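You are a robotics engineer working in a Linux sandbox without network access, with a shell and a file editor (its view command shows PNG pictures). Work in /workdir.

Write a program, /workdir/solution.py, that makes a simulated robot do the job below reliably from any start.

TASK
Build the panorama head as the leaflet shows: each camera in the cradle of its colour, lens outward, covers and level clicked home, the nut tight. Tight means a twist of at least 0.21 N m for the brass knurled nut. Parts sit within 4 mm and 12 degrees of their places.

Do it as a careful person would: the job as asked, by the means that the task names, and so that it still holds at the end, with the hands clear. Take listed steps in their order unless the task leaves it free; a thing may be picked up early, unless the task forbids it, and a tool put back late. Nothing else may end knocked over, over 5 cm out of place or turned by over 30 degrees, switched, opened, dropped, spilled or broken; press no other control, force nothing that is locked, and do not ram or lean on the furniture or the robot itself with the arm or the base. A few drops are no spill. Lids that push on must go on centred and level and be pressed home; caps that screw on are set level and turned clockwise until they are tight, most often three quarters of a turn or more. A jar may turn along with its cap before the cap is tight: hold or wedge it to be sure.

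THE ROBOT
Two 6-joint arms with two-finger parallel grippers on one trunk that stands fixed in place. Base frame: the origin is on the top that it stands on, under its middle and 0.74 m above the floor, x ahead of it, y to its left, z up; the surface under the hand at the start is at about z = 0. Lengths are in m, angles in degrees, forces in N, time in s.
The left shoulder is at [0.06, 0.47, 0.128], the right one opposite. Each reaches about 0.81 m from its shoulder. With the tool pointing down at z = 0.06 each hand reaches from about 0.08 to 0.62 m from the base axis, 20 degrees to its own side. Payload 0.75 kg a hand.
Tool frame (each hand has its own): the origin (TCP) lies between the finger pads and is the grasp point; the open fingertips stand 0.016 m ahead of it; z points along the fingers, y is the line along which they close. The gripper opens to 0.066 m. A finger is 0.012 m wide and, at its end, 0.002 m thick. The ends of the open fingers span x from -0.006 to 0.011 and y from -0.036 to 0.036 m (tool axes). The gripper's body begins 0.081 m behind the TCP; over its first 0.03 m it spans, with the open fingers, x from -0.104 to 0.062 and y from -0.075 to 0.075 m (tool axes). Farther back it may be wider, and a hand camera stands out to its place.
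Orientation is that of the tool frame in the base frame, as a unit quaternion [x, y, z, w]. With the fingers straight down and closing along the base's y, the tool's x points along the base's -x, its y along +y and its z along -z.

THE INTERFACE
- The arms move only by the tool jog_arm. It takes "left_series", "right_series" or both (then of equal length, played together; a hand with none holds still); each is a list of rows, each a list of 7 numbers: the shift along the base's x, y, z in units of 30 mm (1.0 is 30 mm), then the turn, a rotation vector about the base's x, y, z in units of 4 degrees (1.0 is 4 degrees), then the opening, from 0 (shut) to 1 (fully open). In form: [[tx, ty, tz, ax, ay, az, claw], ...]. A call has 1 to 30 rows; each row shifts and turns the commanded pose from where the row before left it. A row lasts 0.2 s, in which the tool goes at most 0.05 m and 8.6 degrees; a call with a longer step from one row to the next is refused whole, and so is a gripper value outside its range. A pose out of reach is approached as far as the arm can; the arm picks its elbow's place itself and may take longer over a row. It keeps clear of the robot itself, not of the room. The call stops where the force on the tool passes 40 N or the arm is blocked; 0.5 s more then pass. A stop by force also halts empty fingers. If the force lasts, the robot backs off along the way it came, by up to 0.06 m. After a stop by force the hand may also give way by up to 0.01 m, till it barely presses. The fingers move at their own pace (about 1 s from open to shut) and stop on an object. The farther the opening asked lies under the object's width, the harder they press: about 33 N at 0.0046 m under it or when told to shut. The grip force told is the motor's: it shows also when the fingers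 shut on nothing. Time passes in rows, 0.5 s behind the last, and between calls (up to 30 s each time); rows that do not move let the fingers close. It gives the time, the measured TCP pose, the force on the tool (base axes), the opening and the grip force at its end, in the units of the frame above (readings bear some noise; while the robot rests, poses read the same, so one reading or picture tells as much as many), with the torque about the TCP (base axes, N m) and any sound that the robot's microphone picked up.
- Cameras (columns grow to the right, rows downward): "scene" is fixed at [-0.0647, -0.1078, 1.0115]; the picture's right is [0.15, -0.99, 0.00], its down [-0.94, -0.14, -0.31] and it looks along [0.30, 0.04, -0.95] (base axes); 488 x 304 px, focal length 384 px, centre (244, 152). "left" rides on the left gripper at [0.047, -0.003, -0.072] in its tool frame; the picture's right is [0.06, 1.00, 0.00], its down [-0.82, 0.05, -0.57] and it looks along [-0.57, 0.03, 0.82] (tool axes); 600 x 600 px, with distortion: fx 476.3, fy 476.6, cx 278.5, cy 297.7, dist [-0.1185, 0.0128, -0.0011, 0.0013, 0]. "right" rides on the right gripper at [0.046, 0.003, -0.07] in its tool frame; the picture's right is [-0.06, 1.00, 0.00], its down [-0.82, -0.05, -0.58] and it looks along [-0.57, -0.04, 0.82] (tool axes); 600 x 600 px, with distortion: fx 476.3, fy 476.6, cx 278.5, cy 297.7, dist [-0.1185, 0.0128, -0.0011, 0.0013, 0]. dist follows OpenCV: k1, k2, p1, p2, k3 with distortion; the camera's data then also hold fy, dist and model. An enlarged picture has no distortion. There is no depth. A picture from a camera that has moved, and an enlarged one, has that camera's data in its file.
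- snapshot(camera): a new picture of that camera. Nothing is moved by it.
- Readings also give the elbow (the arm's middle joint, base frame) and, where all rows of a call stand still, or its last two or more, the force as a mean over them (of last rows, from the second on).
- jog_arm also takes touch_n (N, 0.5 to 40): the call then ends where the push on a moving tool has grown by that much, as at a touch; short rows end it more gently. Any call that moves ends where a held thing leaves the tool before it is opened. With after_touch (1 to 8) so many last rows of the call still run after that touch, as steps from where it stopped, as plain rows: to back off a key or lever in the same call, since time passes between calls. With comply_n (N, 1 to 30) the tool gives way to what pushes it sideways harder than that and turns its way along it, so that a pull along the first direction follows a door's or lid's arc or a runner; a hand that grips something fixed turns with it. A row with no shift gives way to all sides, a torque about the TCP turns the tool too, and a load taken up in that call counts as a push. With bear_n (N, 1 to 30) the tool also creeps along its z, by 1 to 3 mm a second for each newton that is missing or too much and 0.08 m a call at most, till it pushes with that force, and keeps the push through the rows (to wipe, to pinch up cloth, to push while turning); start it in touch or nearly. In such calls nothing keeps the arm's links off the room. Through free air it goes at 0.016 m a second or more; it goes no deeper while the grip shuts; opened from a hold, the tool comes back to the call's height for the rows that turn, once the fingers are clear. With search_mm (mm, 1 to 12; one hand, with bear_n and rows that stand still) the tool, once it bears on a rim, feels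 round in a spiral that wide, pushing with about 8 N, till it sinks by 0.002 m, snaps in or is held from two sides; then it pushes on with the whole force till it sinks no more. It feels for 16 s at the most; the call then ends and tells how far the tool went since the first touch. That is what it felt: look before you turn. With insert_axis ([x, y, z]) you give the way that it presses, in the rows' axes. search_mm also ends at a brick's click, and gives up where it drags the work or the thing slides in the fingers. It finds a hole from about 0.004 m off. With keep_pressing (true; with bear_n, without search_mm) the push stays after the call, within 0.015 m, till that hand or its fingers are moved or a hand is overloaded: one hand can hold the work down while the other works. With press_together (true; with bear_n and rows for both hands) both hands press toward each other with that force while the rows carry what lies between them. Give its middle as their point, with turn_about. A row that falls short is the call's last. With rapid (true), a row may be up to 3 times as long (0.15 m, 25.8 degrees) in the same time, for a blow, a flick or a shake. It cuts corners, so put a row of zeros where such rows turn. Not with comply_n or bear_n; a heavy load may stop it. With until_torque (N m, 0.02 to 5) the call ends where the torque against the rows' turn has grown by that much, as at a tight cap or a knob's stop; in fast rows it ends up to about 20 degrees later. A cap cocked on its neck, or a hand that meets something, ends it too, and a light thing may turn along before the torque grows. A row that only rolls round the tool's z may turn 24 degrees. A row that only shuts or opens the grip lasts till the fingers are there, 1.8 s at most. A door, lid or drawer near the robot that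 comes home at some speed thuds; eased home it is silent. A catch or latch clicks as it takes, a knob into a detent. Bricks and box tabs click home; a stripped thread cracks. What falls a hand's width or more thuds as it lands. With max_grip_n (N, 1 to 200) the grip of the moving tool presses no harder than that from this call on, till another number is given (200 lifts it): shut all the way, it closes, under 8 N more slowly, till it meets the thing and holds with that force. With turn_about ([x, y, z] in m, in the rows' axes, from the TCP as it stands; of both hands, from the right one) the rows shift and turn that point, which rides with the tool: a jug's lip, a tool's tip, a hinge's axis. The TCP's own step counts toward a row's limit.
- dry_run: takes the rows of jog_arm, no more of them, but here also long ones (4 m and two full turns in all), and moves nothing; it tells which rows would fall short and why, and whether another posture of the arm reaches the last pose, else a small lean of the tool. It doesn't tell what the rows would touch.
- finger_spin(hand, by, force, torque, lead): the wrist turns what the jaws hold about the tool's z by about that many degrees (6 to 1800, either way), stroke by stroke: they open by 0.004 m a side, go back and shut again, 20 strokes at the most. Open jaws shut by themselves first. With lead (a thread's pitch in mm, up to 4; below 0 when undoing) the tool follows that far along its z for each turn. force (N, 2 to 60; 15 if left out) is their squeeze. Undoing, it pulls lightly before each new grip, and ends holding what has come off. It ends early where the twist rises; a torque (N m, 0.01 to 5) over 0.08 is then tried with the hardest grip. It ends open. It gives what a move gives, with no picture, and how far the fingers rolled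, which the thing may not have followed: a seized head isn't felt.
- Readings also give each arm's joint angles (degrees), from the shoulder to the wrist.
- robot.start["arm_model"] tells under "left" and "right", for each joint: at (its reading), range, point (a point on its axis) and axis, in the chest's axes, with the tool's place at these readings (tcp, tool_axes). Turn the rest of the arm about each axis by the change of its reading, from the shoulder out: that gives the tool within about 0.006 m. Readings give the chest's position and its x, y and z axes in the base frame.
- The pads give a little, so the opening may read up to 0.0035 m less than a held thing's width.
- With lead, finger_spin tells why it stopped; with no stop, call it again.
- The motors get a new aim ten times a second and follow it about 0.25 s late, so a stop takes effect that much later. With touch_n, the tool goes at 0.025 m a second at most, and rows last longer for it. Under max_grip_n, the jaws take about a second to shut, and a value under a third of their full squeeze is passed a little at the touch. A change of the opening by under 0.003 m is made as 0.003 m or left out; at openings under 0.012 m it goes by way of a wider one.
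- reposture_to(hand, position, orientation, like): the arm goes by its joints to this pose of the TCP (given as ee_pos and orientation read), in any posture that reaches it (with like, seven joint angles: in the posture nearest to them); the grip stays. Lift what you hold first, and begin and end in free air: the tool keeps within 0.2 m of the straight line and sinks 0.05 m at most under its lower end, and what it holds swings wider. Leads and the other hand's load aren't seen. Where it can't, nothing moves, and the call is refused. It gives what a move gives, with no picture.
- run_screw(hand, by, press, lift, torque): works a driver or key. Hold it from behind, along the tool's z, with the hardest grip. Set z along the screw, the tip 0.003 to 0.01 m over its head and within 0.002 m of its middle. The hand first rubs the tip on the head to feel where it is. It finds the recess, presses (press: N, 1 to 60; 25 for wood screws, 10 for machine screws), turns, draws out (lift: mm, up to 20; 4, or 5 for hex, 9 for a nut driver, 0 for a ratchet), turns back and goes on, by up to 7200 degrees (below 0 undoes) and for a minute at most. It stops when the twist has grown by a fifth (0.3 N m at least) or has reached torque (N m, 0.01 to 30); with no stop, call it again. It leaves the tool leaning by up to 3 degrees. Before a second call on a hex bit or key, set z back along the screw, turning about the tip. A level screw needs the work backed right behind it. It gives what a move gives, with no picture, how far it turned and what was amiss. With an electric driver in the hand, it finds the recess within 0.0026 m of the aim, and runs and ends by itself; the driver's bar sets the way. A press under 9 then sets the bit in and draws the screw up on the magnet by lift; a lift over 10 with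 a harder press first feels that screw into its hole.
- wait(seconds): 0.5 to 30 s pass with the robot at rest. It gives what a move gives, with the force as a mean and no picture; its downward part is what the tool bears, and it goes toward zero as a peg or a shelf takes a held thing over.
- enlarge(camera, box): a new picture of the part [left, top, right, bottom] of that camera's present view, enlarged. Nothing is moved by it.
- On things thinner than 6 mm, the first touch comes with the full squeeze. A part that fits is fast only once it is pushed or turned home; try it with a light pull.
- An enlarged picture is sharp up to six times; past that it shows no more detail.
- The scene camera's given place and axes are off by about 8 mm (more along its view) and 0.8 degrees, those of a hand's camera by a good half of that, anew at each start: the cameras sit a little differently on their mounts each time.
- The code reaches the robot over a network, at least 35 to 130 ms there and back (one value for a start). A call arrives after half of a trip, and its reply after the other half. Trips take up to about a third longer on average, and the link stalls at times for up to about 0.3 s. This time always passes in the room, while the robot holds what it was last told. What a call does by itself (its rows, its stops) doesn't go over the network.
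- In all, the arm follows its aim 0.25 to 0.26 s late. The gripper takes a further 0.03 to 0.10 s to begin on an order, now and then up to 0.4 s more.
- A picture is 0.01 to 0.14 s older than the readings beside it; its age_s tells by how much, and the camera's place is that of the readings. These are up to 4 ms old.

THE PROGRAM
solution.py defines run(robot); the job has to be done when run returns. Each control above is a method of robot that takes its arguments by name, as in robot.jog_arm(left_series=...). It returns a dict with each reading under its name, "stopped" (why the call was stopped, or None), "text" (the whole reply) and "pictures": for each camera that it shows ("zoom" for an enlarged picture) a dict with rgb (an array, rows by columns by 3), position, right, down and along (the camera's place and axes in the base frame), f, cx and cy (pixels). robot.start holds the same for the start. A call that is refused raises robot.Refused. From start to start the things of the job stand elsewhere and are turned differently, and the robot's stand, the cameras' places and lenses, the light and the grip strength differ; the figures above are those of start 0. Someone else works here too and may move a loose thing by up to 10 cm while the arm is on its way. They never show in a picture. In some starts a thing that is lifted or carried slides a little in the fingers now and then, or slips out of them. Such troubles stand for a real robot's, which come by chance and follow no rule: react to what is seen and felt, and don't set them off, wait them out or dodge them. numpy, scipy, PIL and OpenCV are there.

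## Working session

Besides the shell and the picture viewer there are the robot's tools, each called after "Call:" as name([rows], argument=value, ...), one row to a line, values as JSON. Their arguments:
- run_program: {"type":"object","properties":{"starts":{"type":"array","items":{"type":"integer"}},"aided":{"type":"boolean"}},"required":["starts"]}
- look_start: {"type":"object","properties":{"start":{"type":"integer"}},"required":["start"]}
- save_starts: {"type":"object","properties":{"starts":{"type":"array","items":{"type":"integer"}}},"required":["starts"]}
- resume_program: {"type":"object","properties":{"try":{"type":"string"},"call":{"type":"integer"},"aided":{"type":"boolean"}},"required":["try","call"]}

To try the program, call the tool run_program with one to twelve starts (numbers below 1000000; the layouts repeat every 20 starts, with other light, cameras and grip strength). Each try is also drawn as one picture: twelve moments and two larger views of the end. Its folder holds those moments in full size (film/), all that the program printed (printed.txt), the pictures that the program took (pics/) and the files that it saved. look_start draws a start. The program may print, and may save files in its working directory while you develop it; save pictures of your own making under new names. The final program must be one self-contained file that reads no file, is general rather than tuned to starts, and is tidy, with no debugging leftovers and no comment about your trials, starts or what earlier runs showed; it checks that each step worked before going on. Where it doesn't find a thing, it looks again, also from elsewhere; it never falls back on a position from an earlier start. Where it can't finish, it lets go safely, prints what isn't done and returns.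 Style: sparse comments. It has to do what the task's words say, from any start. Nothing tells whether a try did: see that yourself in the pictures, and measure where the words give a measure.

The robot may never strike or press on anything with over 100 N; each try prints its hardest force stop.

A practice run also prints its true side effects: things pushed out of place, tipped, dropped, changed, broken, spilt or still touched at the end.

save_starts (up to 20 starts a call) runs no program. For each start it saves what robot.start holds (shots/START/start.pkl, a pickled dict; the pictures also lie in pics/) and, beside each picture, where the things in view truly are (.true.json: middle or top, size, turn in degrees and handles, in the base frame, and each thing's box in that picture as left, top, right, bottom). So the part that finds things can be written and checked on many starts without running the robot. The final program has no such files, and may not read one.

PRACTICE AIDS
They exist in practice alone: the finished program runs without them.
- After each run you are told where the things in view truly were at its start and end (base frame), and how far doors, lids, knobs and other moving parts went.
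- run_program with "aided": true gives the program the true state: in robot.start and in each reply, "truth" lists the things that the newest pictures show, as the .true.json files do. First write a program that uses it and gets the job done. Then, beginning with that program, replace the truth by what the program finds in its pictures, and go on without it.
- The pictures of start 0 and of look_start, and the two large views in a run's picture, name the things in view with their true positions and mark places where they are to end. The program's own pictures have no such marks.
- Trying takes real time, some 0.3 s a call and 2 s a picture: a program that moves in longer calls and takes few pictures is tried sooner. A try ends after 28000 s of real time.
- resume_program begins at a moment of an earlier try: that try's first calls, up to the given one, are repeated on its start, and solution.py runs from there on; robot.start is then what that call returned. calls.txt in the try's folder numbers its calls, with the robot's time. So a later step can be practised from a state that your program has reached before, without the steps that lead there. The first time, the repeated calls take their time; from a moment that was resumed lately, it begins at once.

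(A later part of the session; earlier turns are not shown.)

```bash
cd /workdir/dev && cat d_fit.py f_scene.py g_find.py
```

```text
# --------------------------------------------------------- contour fitting

# Log chroma of each paint: red over green, blue over green.
CHROMA = {"red": (0.92, -0.04), "green": (-0.52, -0.42), "blue": (-0.33, 0.50), "yellow": (0.16, -1.0),
          "orange": (0.67, -1.25), "brass": (0.24, -0.95), "knurl": (0.2, -0.7), "lime": (-0.35, -1.2)}
SHINY = {"brass", "knurl", "steel"}
WARM = {"brass", "knurl", "yellow", "orange"}


class View:
    """A picture without distortion; at is the camera's pose as the robot reads it."""

    def __init__(self, picture, gains=(1, 1, 1)):
        self.rgb = picture["rgb"].astype(np.float32) * np.array(gains, np.float32)
        self.f, self.c = picture["f"], np.array([picture["cx"], picture["cy"]]) - 0.5
        self.size = np.array(self.rgb.shape[1::-1])
        u, _, vt = np.linalg.svd(np.array([picture["right"], picture["down"], picture["along"]]).T)
        self.at = pose(picture["position"], u @ vt)
        self.light = float(np.percentile(self.rgb[::6, ::6].mean(2), 80))

    def project(self, X):
        return X[..., :2] / np.maximum(X[..., 2:], 1e-4) * self.f + self.c

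    def rays(self, uv):
        uv = np.atleast_2d(uv)
        return np.c_[(uv - self.c) / self.f, np.ones(len(uv))]

    def inside(self, uv, margin=0):
        return ((uv > margin) & (uv < self.size - 1 - margin)).all(-1)

    def sample(self, uv):
        uv = uv.astype(np.float32)
        return cv2.remap(self.rgb, uv[..., 0], uv[..., 1], cv2.INTER_LINEAR, borderMode=cv2.BORDER_REPLICATE)


def white_balance(rgb):
    """Gains that make the table grey."""
    pixels = rgb[::4, ::4].reshape(-1, 3) + 1.0
    chroma = np.log(pixels[:, ::2] / pixels[:, 1:2])
    pale = (np.abs(chroma).max(1) < 0.25) & (pixels[:, 1] > 0.6 * np.percentile(pixels[:, 1], 85))
    u, v = np.percentile(chroma[pale], 55, axis=0) if pale.sum() > 200 else (0, 0)
    return np.exp([-u, 0, -v])


def likeness(rgb, paint, light):
    """How well colours go with a paint, from 0 to 1."""
    logs = np.log(rgb + 10.0)
    u, v = logs[..., 0] - logs[..., 1], logs[..., 2] - logs[..., 1]
    shade = rgb.mean(-1) / light
    if paint in CHROMA:
        a, b = CHROMA[paint]
        along = (u * a + v * b) / (a * a + b * b)
        across = (u * b - v * a) / math.hypot(a, b)
        hue = np.arctan2(across, np.maximum(along * math.hypot(a, b), 0) + 0.15)
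        return np.clip((along - 0.3) / 0.25, 0, 1) * np.exp(-(hue / 0.33) ** 4)
    grey = np.exp(-((u * u + v * v) / 0.3 ** 2) ** 2)
    if paint in ("black", "finger"):
        return np.exp(-((u * u + v * v) / 0.4 ** 2) ** 2) * np.clip((0.55 - shade) / 0.2, 0, 1)
    return grey * np.clip((shade - 0.15) / 0.2, 0, 1) if paint == "white" else 0.3 + 0.7 * grey


class Backdrop:
    """The front faces of bodies (mesh, pose in the camera's frame), for casting rays."""

    def __init__(self, bodies):
        self.groups = []
        for mesh, T in bodies:
            front = mesh.normals @ inv(T)[:3, 3] > mesh.levels + 1e-9
            a, b, c = apply(T, mesh.verts)[mesh.tris[front]].transpose(1, 0, 2)
            planes = np.array([np.cross(b, c), np.cross(c, a), np.cross(a, b)])
            planes /= (planes[0] * a).sum(1)[:, None]
            self.groups.append((apply(T, mesh.centre), mesh.radius, planes, mesh.labels[front]))

    def cast(self, rays):
        """Depth, paint and body of the first hit along each ray."""
        nearness = np.zeros(len(rays))
        paint, body = np.full(len(rays), PAINT["ground"]), np.full(len(rays), -1)
        ways = unit(rays)
        for k, (centre, radius, planes, labels) in enumerate(self.groups):
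            rows = np.flatnonzero(centre @ centre - (ways @ centre) ** 2 < radius ** 2)
            if len(rows) and len(labels):
                r = rays[rows]
                hits = np.minimum(np.minimum(r @ planes[0].T, r @ planes[1].T), r @ planes[2].T) >= 0
                i, j = np.nonzero(hits)
                near = (r[i] * planes[:, j].sum(0)).sum(1)
                order = np.argsort(near)
                order = order[near[order] > nearness[rows[i[order]]]]
                i, j = rows[i[order]], j[order]
                nearness[i], paint[i], body[i] = near[order], labels[j], k
        return 1 / np.maximum(nearness, 1e-3), paint, body


@dataclass
class Contour:
    edge: np.ndarray
    share: np.ndarray
    points: np.ndarray
    uv: np.ndarray
    normal: np.ndarray
    inner: np.ndarray
    outer: np.ndarray


def contour(view, mesh, T, backdrop, count):
    """Points on the visible outlines and paint borders of a body, with the paints on both sides."""
    front = mesh.normals @ inv(T)[:3, 3] > mesh.levels
    first, second = front[mesh.edges[:, 2]], front[mesh.edges[:, 3]]
    X = apply(T, mesh.verts)
    shown = (first != second) | (first & second & mesh.painted)
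    shown &= (X[mesh.edges[:, 0], 2] > 0.015) & (X[mesh.edges[:, 1], 2] > 0.015)
    ids = np.flatnonzero(shown)
    a, b = view.project(X[mesh.edges[ids, 0]]), view.project(X[mesh.edges[ids, 1]])
    seen = ((np.maximum(a, b) > 0) & (np.minimum(a, b) < view.size)).all(1)
    ids, a, b = ids[seen], a[seen], b[seen]
    length = np.linalg.norm(b - a, axis=1)
    ends = np.cumsum(length)
    total = ends[-1] if len(ends) else 0.0
    along = np.arange(0.5, total, max(3.0, total / count))
    k = np.searchsorted(ends, along)
    share, edge = 1 - (ends[k] - along) / length[k], ids[k]
    points = (mesh.verts[mesh.edges[edge, 0]] * (1 - share[:, None])
              + mesh.verts[mesh.edges[edge, 1]] * share[:, None])
    X = apply(T, points)
    uv = view.project(X)
    normal = unit(b[k] - a[k])[:, ::-1] * [-1, 1] * np.where(first[edge], 1, -1)[:, None]
    inner = mesh.labels[np.where(first[edge], mesh.edges[edge, 2], mesh.edges[edge, 3])]
    depth, paint, _ = backdrop.cast(view.rays(np.vstack([uv + 2.5 * normal, uv - 1.5 * normal])))
    n = len(uv)
    outer, free = paint[:n], depth[:n] - X[:, 2]
    slack = 1.0 * MM + 8 * X[:, 2] / view.f
    keep = view.inside(uv, 4) & (free > -slack) & (depth[n:] > X[:, 2] - 2 * slack) & (paint[n:] == inner)
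    keep &= (outer != inner) | (free > 1.5 * slack)
    keep &= (inner != PAINT["bore"]) | (first & second)[edge]
    keep &= (outer != PAINT["finger"]) | ((inner != PAINT["black"]) & (free > 0))
    return Contour(*(v[keep] for v in (edge, share, points, uv, normal, inner, outer)))


def border_likeness(within, beyond, a, b, light):
    """How well the colours on the two sides of an edge go with the paints a and b."""
    if a == "bore":
        within, beyond, a, b = beyond, within, b, a
    score = 0.03 + 0.97 * likeness(within, a, light)
    if b == "bore":
        return score * np.where(within.sum(-1) > beyond.sum(-1), 1, 0.5 if a in SHINY else 0)
    if a == b or {a, b} <= WARM:
        return np.maximum(score, 0.4 * (a in SHINY))
    if a not in ("white", "steel"):
        score *= 1 - 0.92 * likeness(beyond, a, light)
    if b in CHROMA or b == "black":
        score *= (0.1 + 0.9 * likeness(beyond, b, light)) * (1 - 0.7 * likeness(within, b, light))
    return score


def edge_scores(view, c, reach):
    """For each point, how likely its border lies at each offset along the normal, and that offset."""
    stride = max(1.0, reach / 16)
    half = int(math.ceil(reach / stride))
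    offsets = np.arange(-half - 4, half + 5) * stride
    line = c.uv[:, None] + offsets[:, None] * c.normal[:, None]
    side = (c.normal[:, ::-1] * [-1, 1])[:, None]
    rgb = sum(view.sample(line + side * t) for t in (-2, -1, 0, 1, 2)) / 5
    rgb = (rgb[:, :-2] + 2 * rgb[:, 1:-1] + rgb[:, 2:]) / 4
    slope = np.linalg.norm(rgb[:, 2:] - rgb[:, :-2], axis=2)
    before, here, after = slope[:, 1:-3], slope[:, 2:-2], slope[:, 3:-1]
    peak = (here >= before) & (here > after)
    fine = np.clip(0.5 * (after - before) / np.maximum(2 * here - before - after, 1e-3), -0.5, 0.5)
    within, beyond = (rgb[:, :-6] + rgb[:, 1:-5]) / 2, (rgb[:, 6:] + rgb[:, 5:-1]) / 2
    contrast = np.linalg.norm(within - beyond, axis=2) / (np.minimum(within, beyond).mean(2) + 25)
    score = peak * contrast ** 2 / (contrast ** 2 + 0.2 ** 2) * here / (here + 4)
    for inner, outer in set(zip(c.inner.tolist(), c.outer.tolist())):
        rows = (c.inner == inner) & (c.outer == outer)
        score[rows] *= border_likeness(within[rows], beyond[rows], PAINTS[inner], PAINTS[outer], view.light)
    score *= view.inside(line[:, 4:-4], 2)
    return score, offsets[4:-4] + fine * stride


def pixel_rows(view, X, normal, origin):
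    """How far points move along their normals, in pixels, as a body shifts and turns about origin."""
    g = np.c_[normal, -(normal * X[:, :2]).sum(1) / X[:, 2]] * (view.f / X[:, 2:])
    return np.hstack([g, np.cross(X - origin, g)])


@dataclass
class Fit:
    """A pose in the camera's frame, what the picture alone tells of it, and the share of outline found."""
    T: np.ndarray
    information: np.ndarray
    pull: np.ndarray
    found: float
    points: int


def fit_pose(view, members, T, prior, others=(), reaches=(16, 8, 4, 3), count=500, start=None):
    """Fits a rigid group of (mesh, offset) to the picture; T and prior are the pose's belief."""
    belief, T = T, T if start is None else start
    H, pull, found, n = np.zeros((6, 6)), np.zeros(6), 0.0, 0
    for reach in reaches:
        bodies = [(mesh, T @ offset) for mesh, offset in members]
        backdrop = Backdrop(bodies + list(others))
        whole = sum(mesh.radius for mesh, _ in members)
        parts = [contour(view, mesh, at, backdrop, count * mesh.radius / whole) for mesh, at in bodies]
        for part, (_, offset) in zip(parts, members):
            part.points = apply(offset, part.points)
        c = Contour(*(np.concatenate(v) for v in zip(*(vars(p).values() for p in parts))))
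        n = len(c.uv)
        if n < 8:
            return Fit(T, np.zeros((6, 6)), np.zeros(6), 0.0, n)
        score, offsets = edge_scores(view, c, reach)
        rows = np.arange(n)
        for spread in reach * np.array([0.7, 0.5, 0.35, 0.25]):
            X = apply(T, c.points)
            misses = offsets - ((view.project(X) - c.uv) * c.normal).sum(1)[:, None]
            weights = score / (1 + (misses / spread) ** 2) ** 2
            best = weights.argmax(1)
            miss, weight = misses[rows, best], weights[rows, best]
            J = pixel_rows(view, X, c.normal, T[:3, 3])
            noise = (0.4 + 0.2 * spread + 0.06 * MM * view.f / X[:, 2]) * math.sqrt(max(1, n / 40))
            weighted = J.T * (weight / noise ** 2)
            H, pull = weighted @ J, weighted @ miss
            step = np.linalg.solve(H + prior, pull + prior @ gap(T, belief))
            T, pull = nudged(T, step), pull - H @ step
        close = np.abs(miss - J @ step) < 1.3 + 0.15 * MM * view.f / X[:, 2]
        found = float(np.mean(close & (score[rows, best] > 0.12)))
    return Fit(T, H, pull, found, n)


# ------------------------------------------------------------------- scene

PAD = np.array([3.5, 0, 11]) * MM
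UP = np.eye(3)
SLOPE = 54 * DEG


def solid(centre, size, radius=0.0, R=None):
    """A box with rounded upright edges, given in mm."""
    return pose(np.array(centre) * MM, R), np.array(size) * MM / 2, radius * MM


def easel(foot, yaw=0.0, width=0.9, height=0.5):
    """The leaflet's board as a solid, from the middle of its lower edge."""
    at = pose([*foot, 0], rz(yaw) @ ry(-SLOPE)) @ pose([height / 2, 0, -0.05])
    return at, np.array([height / 2, width / 2, 0.05]), 0.0


def spins(count):
    return [rz(2 * math.pi * k / count) for k in range(count)]


@dataclass(eq=False)
class Kind:
    """A sort of part. Pinches are (point in mm, closing axis, width in mm, cost); rests are ways to lie."""
    name: str
    mesh: Mesh
    solids: list
    symmetry: list
    pinches: list
    rests: list
    paint: str

    def __post_init__(self):
        self.round = len(self.symmetry) > 8
        grasps = []
        for point, axis, width, cost in self.pinches:
            down = -EZ if abs(axis[2]) < 0.5 else EX
            for angle, flip in itertools.product(np.arange(-180, 180, 7.5) * DEG, (1, -1)):
                z = rot(axis * angle) @ down
                R = np.array([np.cross(axis * flip, z), axis * flip, z]).T
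                grasps.append((pose(np.array(point) * MM - R @ PAD, R), width * MM, cost))
        self.grasps, self.widths, self.costs = map(np.array, zip(*grasps)) if grasps else ((), (), ())

    def resting(self, xy, R, floor=0.0):
        """The pose, turned as R, with the middle over xy and the lowest point on the floor."""
        middle = R @ self.mesh.centre
        return pose([xy[0] - middle[0], xy[1] - middle[1], floor - (self.mesh.verts @ R[2]).min()], R)


def camera_kind(colour):
    pinches = [((0, 0, 34), EX, 58, 0), ((0, 0, 24), EX, 58, 1), ((0, 0, 22), EZ, 44, 3)]
    pinches += [((x, 0, z), EY, 26, 2) for x in (-21, 21) for z in (30, 37)]
    return Kind(colour + " camera", CAMERAS[colour], [solid((0, 0, 22), (58, 26, 44), 4), solid((0, -16, 29), (23, 6, 23))],
                spins(1), pinches, [UP, rx(-90 * DEG), rx(72 * DEG), ry(90 * DEG), ry(-90 * DEG), rx(math.pi)], colour)


KINDS = {kind.name: kind for kind in [camera_kind(colour) for colour in COLOURS] + [
    Kind("cell", CELL, [solid((0, 0, 17), (32, 11, 34), 2)], spins(2),
         [((0, 0, 31), EX, 32, 0), ((0, 0, 32.5), EX, 32, 1), ((0, 0, 31), EY, 11, 1.5), ((0, 0, 17), EZ, 34, 3)]
         + [((0, y, z), EX, 32, 1.2) for y in (-3, 3) for z in (20, 30, 32)],
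         [UP, rx(90 * DEG), ry(90 * DEG), rx(math.pi)], "yellow"),
    Kind("cover", COVER, [solid((0, 0, 6.5), (42, 21, 13), 3)], spins(2),
         [((0, 0, z), axis, width, cost + extra) for z, cost in ((8.5, 0), (10.5, 0.6), (6.5, 1))
          for axis, width, extra in ((EX, 42, 0), (EY, 21, 0.5))],
         [UP, rx(90 * DEG), ry(90 * DEG)], "black"),
    Kind("clamp", CLAMP, [solid((0, 0, 9), (30, 30, 18), 15)]
         + [solid(R @ [38, 0, 3], (50, 22, 6), 4, R) for R in map(rz, np.radians([30, 150, 270]))], spins(3),
         [((0, 0, z), rz(a * DEG) @ EX, 30, cost) for a in range(0, 60, 10) for z, cost in ((13.5, 0), (15.5, 0.8))],
         [UP, rx(math.pi)], "orange"),
    Kind("nut", NUT, [solid((0, 0, 10), (30, 30, 12), 15)], spins(24),
         [((0, 0, 11), EX, 30, 0), ((0, 0, 13), EX, 30, 0.8)], [UP, rx(math.pi), rx(90 * DEG)], "brass"),
    Kind("level", LEVEL, [solid((0, 0, 11), (22, 22, 22), 11)], spins(24),
         [((0, 0, 16), EX, 22, 0), ((0, 0, 18), EX, 22, 0.8), ((0, 0, 11), EX, 22, 1)],
         [UP, rx(90 * DEG), rx(math.pi)], "white"),
    Kind("tube", TUBE, [solid((0, 0, 29), (28, 28, 58), 14)], spins(24),
         [((0, 0, 46), EX, 28, 0), ((0, 0, 34), EX, 28, 1)], [UP, rx(90 * DEG)], "steel")]}
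HEAD_KIND = Kind("head", HEAD, [solid((0, 0, 7), (174, 174, 14), 87), solid((0, 0, 52), (15, 15, 105), 7.5),
                                (SOCKET @ pose([0, 0, 3.5 * MM]), np.array([15.5, 15.5, 3.5]) * MM, 6 * MM)]
                 + [(at @ pose([0, 0, 6.5 * MM]), np.array([33.5, 17.5, 6.5]) * MM, 3 * MM) for at in CRADLES.values()],
                 spins(1), [], [UP], "steel")
TRAY_SOLIDS = ([solid((0, 0, 2), (208, 268, 4))] + [solid((x, 0, 4.5), (5, 268, 9)) for x in (-102, 102)]
               + [solid((0, y, 4.5), (208, 5, 9)) for y in (-132, 132)])
HOLDER_SOLIDS = [(at @ pose([0, 0, 5 * MM]), np.array([24.3, 13.9, 5]) * MM, 2 * MM) for at in HOLDERS]
TRAY_KINDS = [Kind(name, TRAYS[name], TRAY_SOLIDS + extra, spins(1), [], [UP], "tray")
              for name, extra in (("camera tray", HOLDER_SOLIDS), ("parts tray", []))]


@dataclass(eq=False)
class Thing:
    """A thing's pose, in the room or, with a parent, on the head or in a hand."""
    kind: Kind
    local: np.ndarray
    parent: object = None

    @property
    def T(self):
        return self.local if self.parent is None else self.parent.T @ self.local

    @property
    def middle(self):
        return apply(self.T, self.kind.mesh.centre)

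    def put(self, T, parent=None):
        self.parent, self.local = parent, T if parent is None else inv(parent.T) @ T

    def solids(self, T=None):
        T = self.T if T is None else T
        return [(T @ at, half, radius) for at, half, radius in self.kind.solids]

    def corners(self, T=None):
        low, high = self.kind.mesh.verts.min(0), self.kind.mesh.verts.max(0)
        return apply(self.T if T is None else T, list(itertools.product(*zip(low, high))))


class Obstacles:
    def __init__(self, solids):
        at, self.half, self.radius = map(np.array, zip(*solids))
        self.centre, self.axes = at[:, :3, 3], at[:, :3, :3]

    def distances(self, points, rows=slice(None)):
        d = np.abs((points - self.centre[rows, None]) @ self.axes[rows]) - self.half[rows, None]
        radius = self.radius[rows, None]
        x, y, z = d[..., 0] + radius, d[..., 1] + radius, d[..., 2]
        flat = np.hypot(np.maximum(x, 0), np.maximum(y, 0)) + np.minimum(np.maximum(x, y), 0) - radius
        return np.hypot(np.maximum(flat, 0), np.maximum(z, 0)) + np.minimum(np.maximum(flat, z), 0)

    def clearance(self, points, padding=0.0):
        """The least distance of the points from the solids and the table."""
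        middle = (points.min(0) + points.max(0)) / 2
        near = self.distances(middle[None])[:, 0] < np.linalg.norm(points - middle, axis=1).max() + 0.03
        return float((np.vstack([self.distances(points, near), points[None, :, 2]]) - padding).min())


def outline(corners, spacing):
    corners = np.array(corners, float)
    return np.vstack([np.linspace(a, b, int(norm(b - a) / spacing) + 2)[:-1]
                      for a, b in zip(corners, np.roll(corners, -1, 0))])


def gripper_points():
    """Points on the shut +y finger and on the hand's body, each with the room it needs."""
    _, base, tip = np.array(finger_mesh(), float)
    finger = np.vstack([outline(tip + (base - tip) * t, 3 + 9 * t) for t in (0, .05, .11, .18, .27, .38, .5, .64, .8, 1)]
                       + [outline(base + [0, 0, dz], 12) for dz in (-12, -24)])
    body = np.vstack([outline([(x0, -y, z), (x1, -y, z), (x1, y, z), (x0, y, z)], 12) for x0, x1, y, z in (
        (-24, 24, 75, -81), (-8, 8, 60, -81), (-30, 30, 75, -105), (40, 62, 12, -76), (24, 64, 12, -95),
        (-95, -60, 30, -104), (-78, -30, 12, -108), (-106, -50, 32, -125), (-104, 35, 32, -150), (-35, 35, 40, -200))])
    return finger * MM, np.clip(0.06 * (16 - finger[:, 2]), 0, 4) * MM, body * MM


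FINGER_POINTS, FINGER_PADDING, BODY_POINTS = gripper_points()


def hand_points(opening, body=True):
    finger = FINGER_POINTS + [0, opening / 2, 0]
    points = [finger, finger * [1, -1, 1]] + [BODY_POINTS] * body
    return np.vstack(points), np.r_[FINGER_PADDING, FINGER_PADDING, [6 * MM] * len(BODY_POINTS) * body]


class Scene:
    """What is known of the things on the table."""

    def __init__(self, arms):
        self.arms, self.head, self.things, self.trays = arms, None, [], []
        self.leaflet = easel([0.55, 0])
        self.fixtures = [solid((0, 0, 500), (120, 120, 1000), 60)]
        self.fixtures += [solid((*arm.shoulder[:2] / MM, 80), (170, 170, 160), 85) for arm in arms]

    def standing(self, without=()):
        return [thing for thing in [self.head] + self.trays + self.things
                if thing is not None and thing not in without and thing.parent not in self.arms]

    def obstacles(self, without=(), extra=()):
        return Obstacles(self.fixtures + [self.leaflet] + list(extra) + [s for thing in self.standing(without) for s in thing.solids()])

    def bodies(self, view, without=(), around=None):
        """Meshes and their poses in the camera's frame; with around, only those that may overlap that ball."""
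        eye = inv(view.at)
        bodies = [(thing.kind.mesh, eye @ thing.T) for thing in [self.head] + self.trays + self.things
                  if thing is not None and thing not in without and thing.parent in (None, self.head, view.arm)]
        bodies += [(mesh, eye @ view.tool @ pose([0, side * view.opening / 2, 0])) for side, mesh in FINGERS.items()]
        if around is None:
            return bodies
        centre, radius = apply(eye, around[0]), around[1]

        def overlaps(mesh, T):
            other = apply(T, mesh.centre)
            apart = math.acos(np.clip(unit(other) @ unit(centre), -1, 1))
            return apart < math.asin(min(1, mesh.radius / norm(other))) + math.asin(min(1, radius / norm(centre)))
        return [body for body in bodies if overlaps(*body)]

    def fit(self, view, thing, shift, turn, T=None, axes=UP, wide=4 * MM, start=None):
        """Fits a thing, and what is mounted on it, to a picture. Returns its pose in the room and the fit."""
        T = thing.T if T is None else T
        mounted = [other for other in self.things if other.parent is thing]
        members = [(thing.kind.mesh, np.eye(4))] + [(other.kind.mesh, other.local) for other in mounted]
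        eye, middle = inv(view.at), apply(T if start is None else start, thing.kind.mesh.centre)
        frame = turned_by(eye[:3, :3] @ axes)
        reaches = [max(3.0, min(48.0, wide * view.f / max(0.05, apply(eye, middle)[2])))]
        while reaches[-1] > 4:
            reaches.append(max(3.0, reaches[-1] / 2))
        fit = fit_pose(view, members, eye @ T, frame @ np.linalg.inv(spread(shift, turn)) @ frame.T,
                       self.bodies(view, mounted + [thing], (middle, thing.kind.mesh.radius + wide)), reaches + [3],
                       600 if thing is self.head else 220, None if start is None else eye @ start)
        return view.at @ fit.T, fit


# --------------------------------------------------------------- searching

def plan_grid(x_range, y_range, z, step):
    x, y = np.meshgrid(np.arange(*x_range, step), np.arange(*y_range, step), indexing="ij")
    return np.dstack([x, y, np.full_like(x, z)])


TABLE = plan_grid((-0.03, 0.58), (-0.48, 0.49), 0.01, 0.03).reshape(-1, 3)


def coverage(camera, fingers):
    """How well a hand's camera shows each point of the table, past the fingers."""
    X = apply(inv(camera), TABLE)
    distance = np.linalg.norm(X, axis=1)
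    rays = X / np.maximum(X[:, 2:], 1e-3)
    framed = np.abs(rays[:, :2]).max(1) < 0.6
    framed[framed] = fingers.cast(rays[framed])[2] < 0
    return framed * np.clip((0.6 - distance) / 0.15, 0, 1) * np.clip((camera[2, 3] / distance - 0.5) / 0.2, 0, 1)


def resample(view, points):
    """The picture's colours at points of the room, and which of these it shows."""
    X = apply(inv(view.at), points)
    uv = view.project(X)
    return view.sample(uv), view.inside(uv, 1) & (X[..., 2] > 0.01)


def find_head(view):
    """The likeliest pose of the head in a picture, by the three coloured frames, and its score."""
    step = 2.5 * MM
    grid = plan_grid((0.05, 0.62), (-0.3, 0.3), 0.02, step)
    rgb, shown = resample(view, grid)
    maps = {colour: cv2.dilate((likeness(rgb, colour, view.light) * shown).astype(np.float32), np.ones((3, 3)))
            for colour in CRADLES}
    best = (-1.0, None)
    for yaw in np.arange(0, 360, 6) * DEG:
        scores = []
        for colour, at in CRADLES.items():
            rim, hole = np.zeros((2, 71, 71), np.float32)
            for image, ring, width in ((rim, oblong(63, 31, 2, 0), 1), (hole, oblong(44, 8, 2, 0), -1)):
                corners = apply(pose(R=rz(yaw)) @ at, ring * MM)[:, 1::-1] / step + 35
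                cv2.drawContours(image, [np.round(corners).astype(np.int32)], 0, 1.0, width)
            scores.append(cv2.filter2D(maps[colour], -1, rim / rim.sum() - 0.5 * hole / hole.sum()))
        total = np.mean(scores, 0) * 0.6 + np.min(scores, 0) * 0.4
        i, j = np.unravel_index(total.argmax(), total.shape)
        if total[i, j] > best[0]:
            best = (float(total[i, j]), pose([*grid[i, j, :2], 0], rz(yaw)))
    return best[1], best[0]
```

```bash
cd /workdir/dev && cat e_arm.py h_plan.py
```

```text
# -------------------------------------------------------------------- arms

OPENING = 0.066
WHOLE = (0, 0, 600, 600)
STILL = np.zeros(6)


def eased(rows):
    t = np.linspace(0, 1, rows + 1)[1:]
    return t * t * (3 - 2 * t)


class Setback(Exception):
    """A step did not work."""


class Calibration:
    """Where a hand truly is: joint zeros, sag, the stand of the arm and the camera's mount."""

    SPREAD = np.r_[np.array([2, 1.5, 1.5, 3, 2, 3]) * DEG, np.array([0.1, 0.3, 0.4, 0.4]) * DEG,
                   [4 * MM] * 3, [0.5 * DEG] * 2, [4.5 * MM] * 3, [0.5 * DEG] * 3]

    def __init__(self, shoulder, mount):
        self.shoulder, self.drawn_mount = shoulder, mount
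        self.values = np.zeros(len(self.SPREAD))

    def weights(self, q):
        T, points, axes = forward(self.shoulder, q)
        loads = (((points[1] + points[2]) / 2, 7.8), (0.4 * points[2] + 0.6 * points[3], 7.4),
                 (points[3] + 0.085 * T[:3, 2], 8.3))
        return np.array([sum(load * (axes[j, 1] * (c[0] - points[j, 0]) - axes[j, 0] * (c[1] - points[j, 1]))
                             for c, load in loads[min(j - 1, 2):]) for j in range(1, 5)])

    def bend(self, q):
        return self.values[:6] + np.r_[0, self.values[6:10] * self.weights(q), 0]

    @property
    def stand(self):
        return pose(self.shoulder + self.values[10:13], rot(np.r_[self.values[13:15], 0])) @ pose(-self.shoulder)

    @property
    def mount(self):
        return pose(self.values[15:18], rot(self.values[18:21])) @ self.drawn_mount

    def tool(self, q):
        return self.stand @ forward(self.shoulder, q + self.bend(q))[0]

    def joints(self, T):
        true = inverse(self.shoulder, inv(self.stand) @ T)
        return wrap(true - self.bend(true - self.values[:6]))

    def rough_joints(self, poses):
        return wrap(inverse(self.shoulder, inv(self.stand) @ poses) - self.bend(np.radians([0, 20, 70, 0, 90, 0])))

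    def slopes(self, q, point):
        """How the camera's frame shifts at a point and turns, per value, in base axes."""
        T, points, axes = forward(self.shoulder, q + self.bend(q))
        turns = np.vstack([axes, axes[1:5] * self.weights(q)[:, None], np.zeros((3, 3)), [EX, EY],
                           np.zeros((3, 3)), T[:3, :3].T])
        centres = np.vstack([points, points[1:5], [self.shoulder] * 5, [T[:3, 3]] * 6])
        shifts = np.cross(turns, point - centres)
        shifts[10:13], shifts[15:18] = np.eye(3), T[:3, :3].T
        return np.hstack([shifts, turns]).T


class Arm:
    """Moves one arm in true coordinates, making up for the sag and friction of its joints."""

    GIVE = np.array([0.165, 0.165, 0.12, 0.45, 0.4, 3.3]) * DEG
    JERK = np.array([0.15, 0.2, 0.2, 0.11, 0.13, 0.2]) * DEG

    def __init__(self, robot, name):
        self.robot, self.name = robot, name
        self.side = 1 if name == "left" else -1
        start = robot.start
        self.shoulder = np.array(start["arm_model"][name]["point"][1]) + start["chest position"]
        self.take(start)
        self.lens = start["pictures"][name]
        self.model = Calibration(self.shoulder, inv(self.read) @ View(self.lens).at)
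        self.gains = white_balance(self.lens["rgb"])
        self.aim, self.bias, self.claw = self.read, np.zeros(6), 1.0
        self.sounds = ""

    def take(self, reply):
        self.stopped = reply.get("stopped")
        self.read = pose(reply[self.name + "_ee_pos"], from_quat(reply[self.name + "_orientation"]))
        self.q = inverse(self.shoulder, self.read)
        if np.isnan(self.q).any():
            self.q = np.radians(np.delete(reply[self.name + "_joint angles"], 2))
            self.q[[0, 3, 5]] *= -self.side
        self.opening = reply[self.name + "_opening"]
        self.force = np.array(reply.get(self.name + "_mean force", reply[self.name + "_ft_force"]))
        self.moment = np.array(reply[self.name + "_moment"])
        self.text = reply.get("text", "")

    @property
    def T(self):
        return self.model.tool(self.q)

    def solve(self, T):
        q = self.model.joints(T)
        return q if ((q > JOINT_LOW - 3 * DEG) & (q < JOINT_HIGH + 3 * DEG)).all() else None

    def jacobian(self, q, point):
        T, points, axes = forward(self.shoulder, q + self.model.bend(q))
        return np.hstack([np.cross(axes, apply(T, point) - points), axes]).T

    def friction(self, q):
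        """The middle and the half width of the band in which a joint's command leads it at rest."""
        load = np.r_[0, self.model.weights(q), 0]
        return (self.bias - self.GIVE * load,
                np.array([0.19, 0.55 + 0.065 * abs(load[1]), 0.5, 0.2, 0.24, 0.22]) * DEG)

    @property
    def slack(self):
        return np.nan_to_num(wrap(inverse(self.shoulder, self.aim) - self.q) - self.friction(self.q)[0])

    def reposture(self, q):
        """Goes there by the joints, which also makes the commanded pose known."""
        T = forward(self.shoulder, q + self.friction(q)[0] - self.bias)[0]
        like = np.insert(np.degrees(q) * [-self.side, 1, 1, -self.side, 1, -self.side], 2, 0)
        self.take(self.robot.reposture_to(hand=self.name, position=T[:3, 3].tolist(), orientation=to_quat(T),
                                          like=like.tolist()))
        self.aim, self.bias = self.read if self.stopped else T, np.zeros(6)

    def jog(self, steps, **options):
        """Sends steps of the commanded pose; tells why the call was stopped, if it was."""
        for first in range(0, len(steps), 30):
            some = steps[first:first + 30]
            rows = [[*map(float, step[:3] / 0.03), *map(float, step[3:] / (4 * DEG)), self.claw] for step in some]
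            self.take(self.robot.jog_arm(**{self.name + "_series": rows}, **options))
            self.sounds += self.text
            for step in some:
                self.aim = nudged(self.aim, step)
            if self.stopped:
                self.aim, self.bias = self.read, np.zeros(6)
                break
        return self.stopped

    def command(self, aims, rest=0, **options):
        aim, steps = self.aim, []
        for q in aims:
            step = gap(aim, forward(self.shoulder, q)[0])
            parts = int(max(norm(step[:3]) / 0.048, norm(step[3:]) / (8.4 * DEG))) + 1
            steps += [step / parts] * parts
            aim = nudged(aim, step)
        return self.jog(steps + [STILL] * rest, **options)

    def follow(self, path, fine=False, touching=False, rest=0, **options):
        """Goes through joint angles, a row for each. Fine moves add to the lead that a joint has."""
        q, slack, aims = self.q, self.slack, []
        for goal in path:
            middle, band = self.friction(goal)
            way = np.sign(goal - q)
            wanted = way * (np.maximum(0.75 * band, way * slack) if fine else band)
            slack = slack + (wanted - slack) * np.minimum(np.abs(goal - q) / (0.02 * DEG), 1)
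            q = goal
            aims.append(q + middle + slack)
        if not self.command(aims, rest, **options) and not touching:
            miss = self.slack - slack
            self.bias = self.bias + miss - np.clip(miss, -0.6 * DEG, 0.6 * DEG)
        return self.stopped

    def path_to(self, goal, pace=0.012):
        start = self.T
        step = gap(start, goal)
        rows = int(max(norm(step[:3]) / pace, norm(step[3:]) / (pace * 300 * DEG)) * 1.4) + 1
        path = np.array([self.model.joints(nudged(start, step * t)) for t in eased(rows)])
        if not (path[:, 2] > 20 * DEG).all() or np.abs(path[:, 4:] / [122, 173]).max() > DEG:
            raise Setback("a pose is out of reach")
        return path

    def line(self, goal, pace=0.012, **options):
        return self.follow(self.path_to(goal, pace), **options)

    def at_height(self, q, point, z):
        """The joint angles with the shoulder alone turned so that a point of the tool is at that height."""
        q = q.copy()
        for _ in range(3):
            q[1] += (z - apply(self.model.tool(q), point)[2]) / min(self.jacobian(q, point)[2, 1], -0.1)
        return q

    def settle(self, goal, point, within=0.8 * MM, height=1.0 * MM, angle=1.2 * DEG, tries=7, ahead=False):
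        """Small moves of few joints bring a point of the tool to its goal; with ahead, the shoulder is left to do."""
        target = apply(goal, point)
        scale = 1 / np.array([within, within, height, angle, angle, angle])
        joints = [0, 2, 3, 4, 5] if ahead else range(6)
        for attempt in range(tries + 1):
            q = self.at_height(self.q, point, target[2]) if ahead else self.q
            T = self.model.tool(q)
            error = np.r_[target - apply(T, point), gap(T, goal)[3:]] * scale
            worst = max(norm(error[:2]), abs(error[2]), norm(error[3:]))
            if worst < 1 or attempt == tries:
                break
            J = self.jacobian(q, point) * scale[:, None]
            if ahead:
                J = J - np.outer(J[:, 1], J[2] / J[2, 1])
            best = (np.inf, None)
            for count in range(1, len(joints) + 1):
                for used in map(list, itertools.combinations(joints, count)):
                    part = J[:, used]
                    move = np.linalg.solve(part.T @ part + np.eye(count) / (3 * DEG) ** 2, part.T @ error)
                    left = norm(error - part @ move) ** 2 + norm(part * self.JERK[used]) ** 2
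                    if left < best[0]:
                        best = (left, np.eye(6)[:, used] @ move)
            if self.follow([self.q + 0.8 * best[1]], fine=True, rest=1):
                return np.inf
        return worst

    def bear(self, force, point, rows=3):
        """Commands the joints so that a point of the tool, held where it is, pushes with that force."""
        middle, band = self.friction(self.q)
        torque = self.jacobian(self.q, point)[:3].T @ force
        wanted = self.GIVE * torque + band * np.clip(torque / [2, 2, 2, 0.5, 0.5, 0.5], -1, 1)
        return self.command(np.linspace(self.slack, wanted, rows + 1)[1:] + self.q + middle, rest=2)

    def grip(self, width, force=None):
        self.claw = float(np.clip(width / OPENING, 0, 1))
        self.jog([STILL] * 2, **({} if force is None else {"max_grip_n": force}))

    def pixels(self, points):
        """Where points show in the camera's plain picture, lens distortion included."""
        X = apply(inv(self.T @ self.model.mount), points)
        xy = np.clip(X[:, :2] / np.maximum(X[:, 2:], 1e-3), -0.9, 0.9)
        r2 = (xy ** 2).sum(1, keepdims=True)
        k = self.lens.get("dist", (0, 0))
        return xy * (1 + k[0] * r2 + k[1] * r2 ** 2) * self.lens["f"] + [self.lens["cx"], self.lens["cy"]]

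    def look(self, points=None, margin=25, least=150):
        """An undistorted picture, enlarged round the points; its pose is the calibrated one."""
        box = WHOLE
        if points is not None:
            uv = self.pixels(points)
            low, high = np.clip(uv.min(0) - margin, 0, 600), np.clip(uv.max(0) + margin, 0, 600)
            size = min(600, max(least, *(high - low)))
            corner = np.clip((low + high - size) / 2, 0, 600 - size)
            box = (*corner, *(corner + size))
        reply = self.robot.enlarge(camera=self.name, box=[int(round(v)) for v in box])
        view = View(reply["pictures"]["zoom"], self.gains)
        q = inverse(self.shoulder, view.at @ inv(self.model.drawn_mount))
        if not np.isnan(q).any():
            self.q = q
        view.arm, view.q, view.tool, view.opening = self, self.q, self.T, self.opening
        view.at = view.tool @ self.model.mount
        return view


def viewpoint(target, distance, R, offset=0.3):
    """The tool pose, turned as R, from which the camera has the target clear of the fingers."""
    ray = unit([-offset, 0, 1])
    return pose(target - R @ (np.array([0.0465, 0, -0.071]) + ray * distance), R)


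def turned_by(R):
    out = np.zeros((6, 6))
    out[:3, :3] = out[3:, 3:] = R[:3, :3]
    return out


def spread(shift, turn):
    """A pose's covariance from standard deviations, one or three for each of shift and turn."""
    return np.diag(np.r_[np.ones(3) * shift, np.ones(3) * turn] ** 2)


class Survey:
    """Fits the head's place and both arms' calibrations to sightings of the head."""

    def __init__(self, arms, head):
        self.arms, self.head, self.sightings = arms, head, []
        self.size = len(Calibration.SPREAD)
        self.prior = np.r_[[0.05, 0.05, 20 * DEG], Calibration.SPREAD, Calibration.SPREAD] ** -2
        self.covariance = np.diag(1 / self.prior)
        for arm in arms:
            arm.model.values = np.zeros(self.size)

    def expect(self, arm, q):
        """The head's pose in the camera's frame, and its slopes by all unknowns."""
        camera = arm.model.tool(q) @ arm.model.mount
        J = np.zeros((6, len(self.prior)))
        J[[0, 1, 5], [0, 1, 2]] = 1
        first = 3 + self.arms.index(arm) * self.size
        J[:, first:first + self.size] = -arm.model.slopes(q, self.head[:3, 3])
        return inv(camera) @ self.head, turned_by(camera).T @ J

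    def surprise(self, arm, q, fit):
        """How unlikely a sighting is, as a squared number of standard deviations."""
        T, J = self.expect(arm, q)
        miss, doubt = gap(T, fit.T), J @ self.covariance @ J.T + spread(0.6 * MM, 0.2 * DEG)
        return float(miss @ np.linalg.solve(np.eye(6) + fit.information @ doubt, fit.information) @ miss)

    def add(self, arm, q, fit):
        self.sightings.append((arm, q, fit))
        noise = spread(0.2 * MM, 0.06 * DEG)
        for _ in range(3):
            values = np.r_[0, 0, 0, self.arms[0].model.values, self.arms[1].model.values]
            H, pull = np.diag(self.prior), -self.prior * values
            for owner, angles, seen in self.sightings:
                T, J = self.expect(owner, angles)
                soften = np.linalg.inv(np.eye(6) + seen.information @ noise)
                W, miss = soften @ seen.information, gap(T, seen.T)
                trust = 1.0 if len(self.sightings) < 4 or seen is fit else 1 / (1 + miss @ W @ miss / 40)
                H += trust * J.T @ W @ J
                pull += trust * J.T @ (W @ miss + soften @ seen.pull)
            self.covariance = np.linalg.inv(H)
            step = self.covariance @ pull
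            self.head = nudged(self.head, np.r_[step[:2], 0, 0, 0, step[2]])
            for k, owner in enumerate(self.arms):
                owner.model.values = owner.model.values + step[3 + k * self.size:3 + (k + 1) * self.size]


# ---------------------------------------------------------------- planning

CRUISE = 0.13
HOVER = 12 * MM


def posture_cost(q):
    """How far joint angles are from comfortable ones; infinite outside their range."""
    d = np.degrees(q)
    cost = ((np.maximum(48 - d[..., 2], 0) / 12) ** 2 + (np.maximum(d[..., 4] - 106, 0) / 8) ** 2
            + (np.maximum(40 - d[..., 4], 0) / 12) ** 2 + (d[..., 3] / 90) ** 2 + (d[..., 5] / 165) ** 6)
    return np.where(((q > JOINT_LOW) & (q < JOINT_HIGH)).all(-1), cost, np.inf)


def raised(arm, q, points, height):
    """The joint angles with the shoulder turned back until the points of the tool are above a height."""
    for _ in range(2):
        heights = apply(arm.model.tool(q), points)[:, 2]
        if heights.min() < height - 1 * MM:
            q = arm.at_height(q, points[heights.argmin()], height)
    return q


class Stances:
    """The cost of each grasp of a thing at one pose, for one arm. Collisions are checked on demand.

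    With entry, the thing is set down from that far above; without, it is picked up."""

    def __init__(self, arm, thing, T, obstacles, entry=None, symmetry=None, grasps=None, upright=25 * DEG):
        self.arm, self.thing, self.obstacles, self.entry = arm, thing, obstacles, entry
        self.least = 1 * MM if grasps is None else -3 * MM
        kind = thing.kind
        self.poses = np.array([T @ pose(R=R) for R in symmetry or kind.symmetry])
        self.widths = kind.widths if grasps is None else np.full(len(grasps), arm.opening + 1.5 * MM)
        self.tools = self.poses[:, None] @ (kind.grasps if grasps is None else grasps)
        lean = np.arccos(np.clip(-self.tools[..., 2, 2], -1, 1))
        self.cost = np.where(lean < 64 * DEG, (lean / upright) ** 2 + (self.tools[..., 2, 1] / 0.3) ** 2, np.inf)
        some = np.isfinite(self.cost)
        angles = [arm.model.rough_joints(T) for T in self.course(self.tools[some])]
        self.cost[some] += np.max([posture_cost(q) for q in angles], 0)
        self.cost[some] += np.where(np.ptp(angles, axis=0)[:, 5] < math.pi, 0, np.inf)
        self.openings = {}

    def course(self, tool):
        """The tool at the thing, and at the ends of its straight ways in and out."""
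        above, back = tool.copy(), tool.copy()
        if self.entry is not None:
            above[..., 2, 3] += self.entry + 4 * MM
            return [tool, above]
        above[..., 2, 3] += 20 * MM
        back[..., :3, 3] -= tool[..., :3, 2] * 40 * MM
        return [tool, above, back]

    def checked(self, grasp):
        """Whether the best way to take that grasp has been checked before; if not, it is now."""
        index = (int(self.cost[:, grasp].argmin()), grasp)
        if index in self.openings:
            return True
        self.openings[index], penalty = self.check(index)
        self.cost[index] += penalty
        return False

    def check(self, index):
        arm, (tool, *ends), width = self.arm, self.course(self.tools[index]), self.widths[index[1]]
        angles = [arm.solve(T) for T in [tool] + ends]
        if any(q is None for q in angles):
            return width, np.inf
        shut = hand_points(width, body=False)
        room = self.obstacles.clearance(apply(tool, shut[0]), shut[1])
        for at, half, radius in self.thing.solids(self.poses[index[0]])[1:]:
            room = min(room, Obstacles([(at, half, radius)]).clearance(apply(tool, shut[0])))
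        way = [tool] + [nudged(tool, gap(tool, end) * t) for end in ends for t in (0.25, 0.6, 1)]
        for q in angles[1:]:
            high = raised(arm, q, shut[0][::12], CRUISE)
            way += [arm.model.tool(q + (high - q) * t) for t in (0.3, 0.65, 1)]
        best = (width, np.inf)
        for spare, extra in ((14 * MM, 0), (8 * MM, 0.5)) if self.entry is None else ((8 * MM, 0),):
            opening = min(OPENING, width + spare)
            points, padding = hand_points(opening)
            least = room
            for T in way:
                if least > self.least:
                    least = min(least, self.obstacles.clearance(apply(T, points), padding))
            penalty = extra + (max(4.5 * MM - least, 0) / (2 * MM)) ** 2 if least > self.least else np.inf
            if penalty < best[1]:
                best = (opening, penalty)
            if penalty < 0.5:
                break
        eye = (ends[-1] @ arm.model.mount)[:3, 3]
        sight = np.linspace(eye, apply(tool, PAD), 12)[:8]
        return best[0], best[1] + (max(25 * MM - self.obstacles.clearance(sight), 0) / (12 * MM)) ** 2

    def choice(self, grasp):
        """The thing's pose, the tool's pose and the opening for the best way to take a grasp."""
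        index = (int(self.cost[:, grasp].argmin()), grasp)
        return self.poses[index[0]], self.tools[index], self.openings[index]


def best_grasp(stances, costs=0.0, limit=np.inf):
    """The grasp that suits all stances best, and its cost."""
    while True:
        total = costs + sum(s.cost.min(0) for s in stances)
        grasp = int(total.argmin())
        if not total[grasp] < limit:
            return None, np.inf
        if all(s.checked(grasp) for s in stances):
            return grasp, float(total[grasp])


@dataclass
class Leg:
    """One carry: an arm, its stances for picking, a grasp, and where to set down if not at the goal."""
    cost: float
    arm: Arm = None
    pick: Stances = None
    grasp: int = None
    stopover: np.ndarray = None


def plan_carry(scene, thing, goal, entry, shun=()):
    """The first leg of the best way to bring a thing to its goal, by way of a stopover if need be."""
    kind, arms, obstacles = thing.kind, scene.arms, scene.obstacles([thing])
    picks = [Stances(arm, thing, thing.T, obstacles, upright=35 * DEG) for arm in arms]
    for pick in picks:
        for arm, tool in shun:
            if arm is pick.arm:
                pick.cost += 3 * ((pick.tools[..., :3, :3] * tool[:3, :3]).sum((-1, -2)) > 2.8)
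    places = [Stances(arm, thing, goal, obstacles, entry, upright=17 * DEG) for arm in arms]
    best = Leg(np.inf)
    for pick, place in zip(picks, places):
        grasp, cost = best_grasp([pick, place], kind.costs, best.cost)
        if grasp is not None:
            best = Leg(cost, pick.arm, pick, grasp)
    detour = 5.0
    if best.cost < detour + 2:
        return best
    spots = [np.array([x, y]) for x in np.arange(0.14, 0.45, 0.03) for y in np.arange(-0.4, 0.41, 0.04)]
    reach = kind.mesh.radius + 22 * MM
    spots = [xy for xy in spots if obstacles.distances(np.array([[*xy, 6 * MM]])).min() > reach]
    spots.sort(key=lambda xy: norm((xy - [0.2, 0]) * [1, 1.5]))
    spots = spots[:1] + [xy for xy in spots[1:] if norm(xy - spots[0]) > 0.07][:2]
    for rests in (kind.rests[:1], [R for R in kind.rests if abs(R[2, 2]) < 0.1]):
        turning = rests[0] is not UP
        if turning and (best.arm or tilt_of(thing.T) < 100 * DEG):
            break
        headings = spins(1 if kind.round and not turning else 12)
        for xy, R, heading in itertools.product(spots, rests, headings):
            stop = kind.resting(xy, heading @ R)
            second = 0.0 if turning else min(best_grasp(
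                [Stances(place.arm, thing, stop, obstacles, upright=35 * DEG), place], kind.costs, best.cost - detour)[1]
                for place in places)
            for pick in picks if second + detour < best.cost else ():
                down = Stances(pick.arm, thing, stop, obstacles, 5 * MM, upright=35 * DEG)
                grasp, first = best_grasp([pick, down], kind.costs, best.cost - detour - second)
                if grasp is not None:
                    best = Leg(first + second + detour, pick.arm, pick, grasp, stop)
    return best
```

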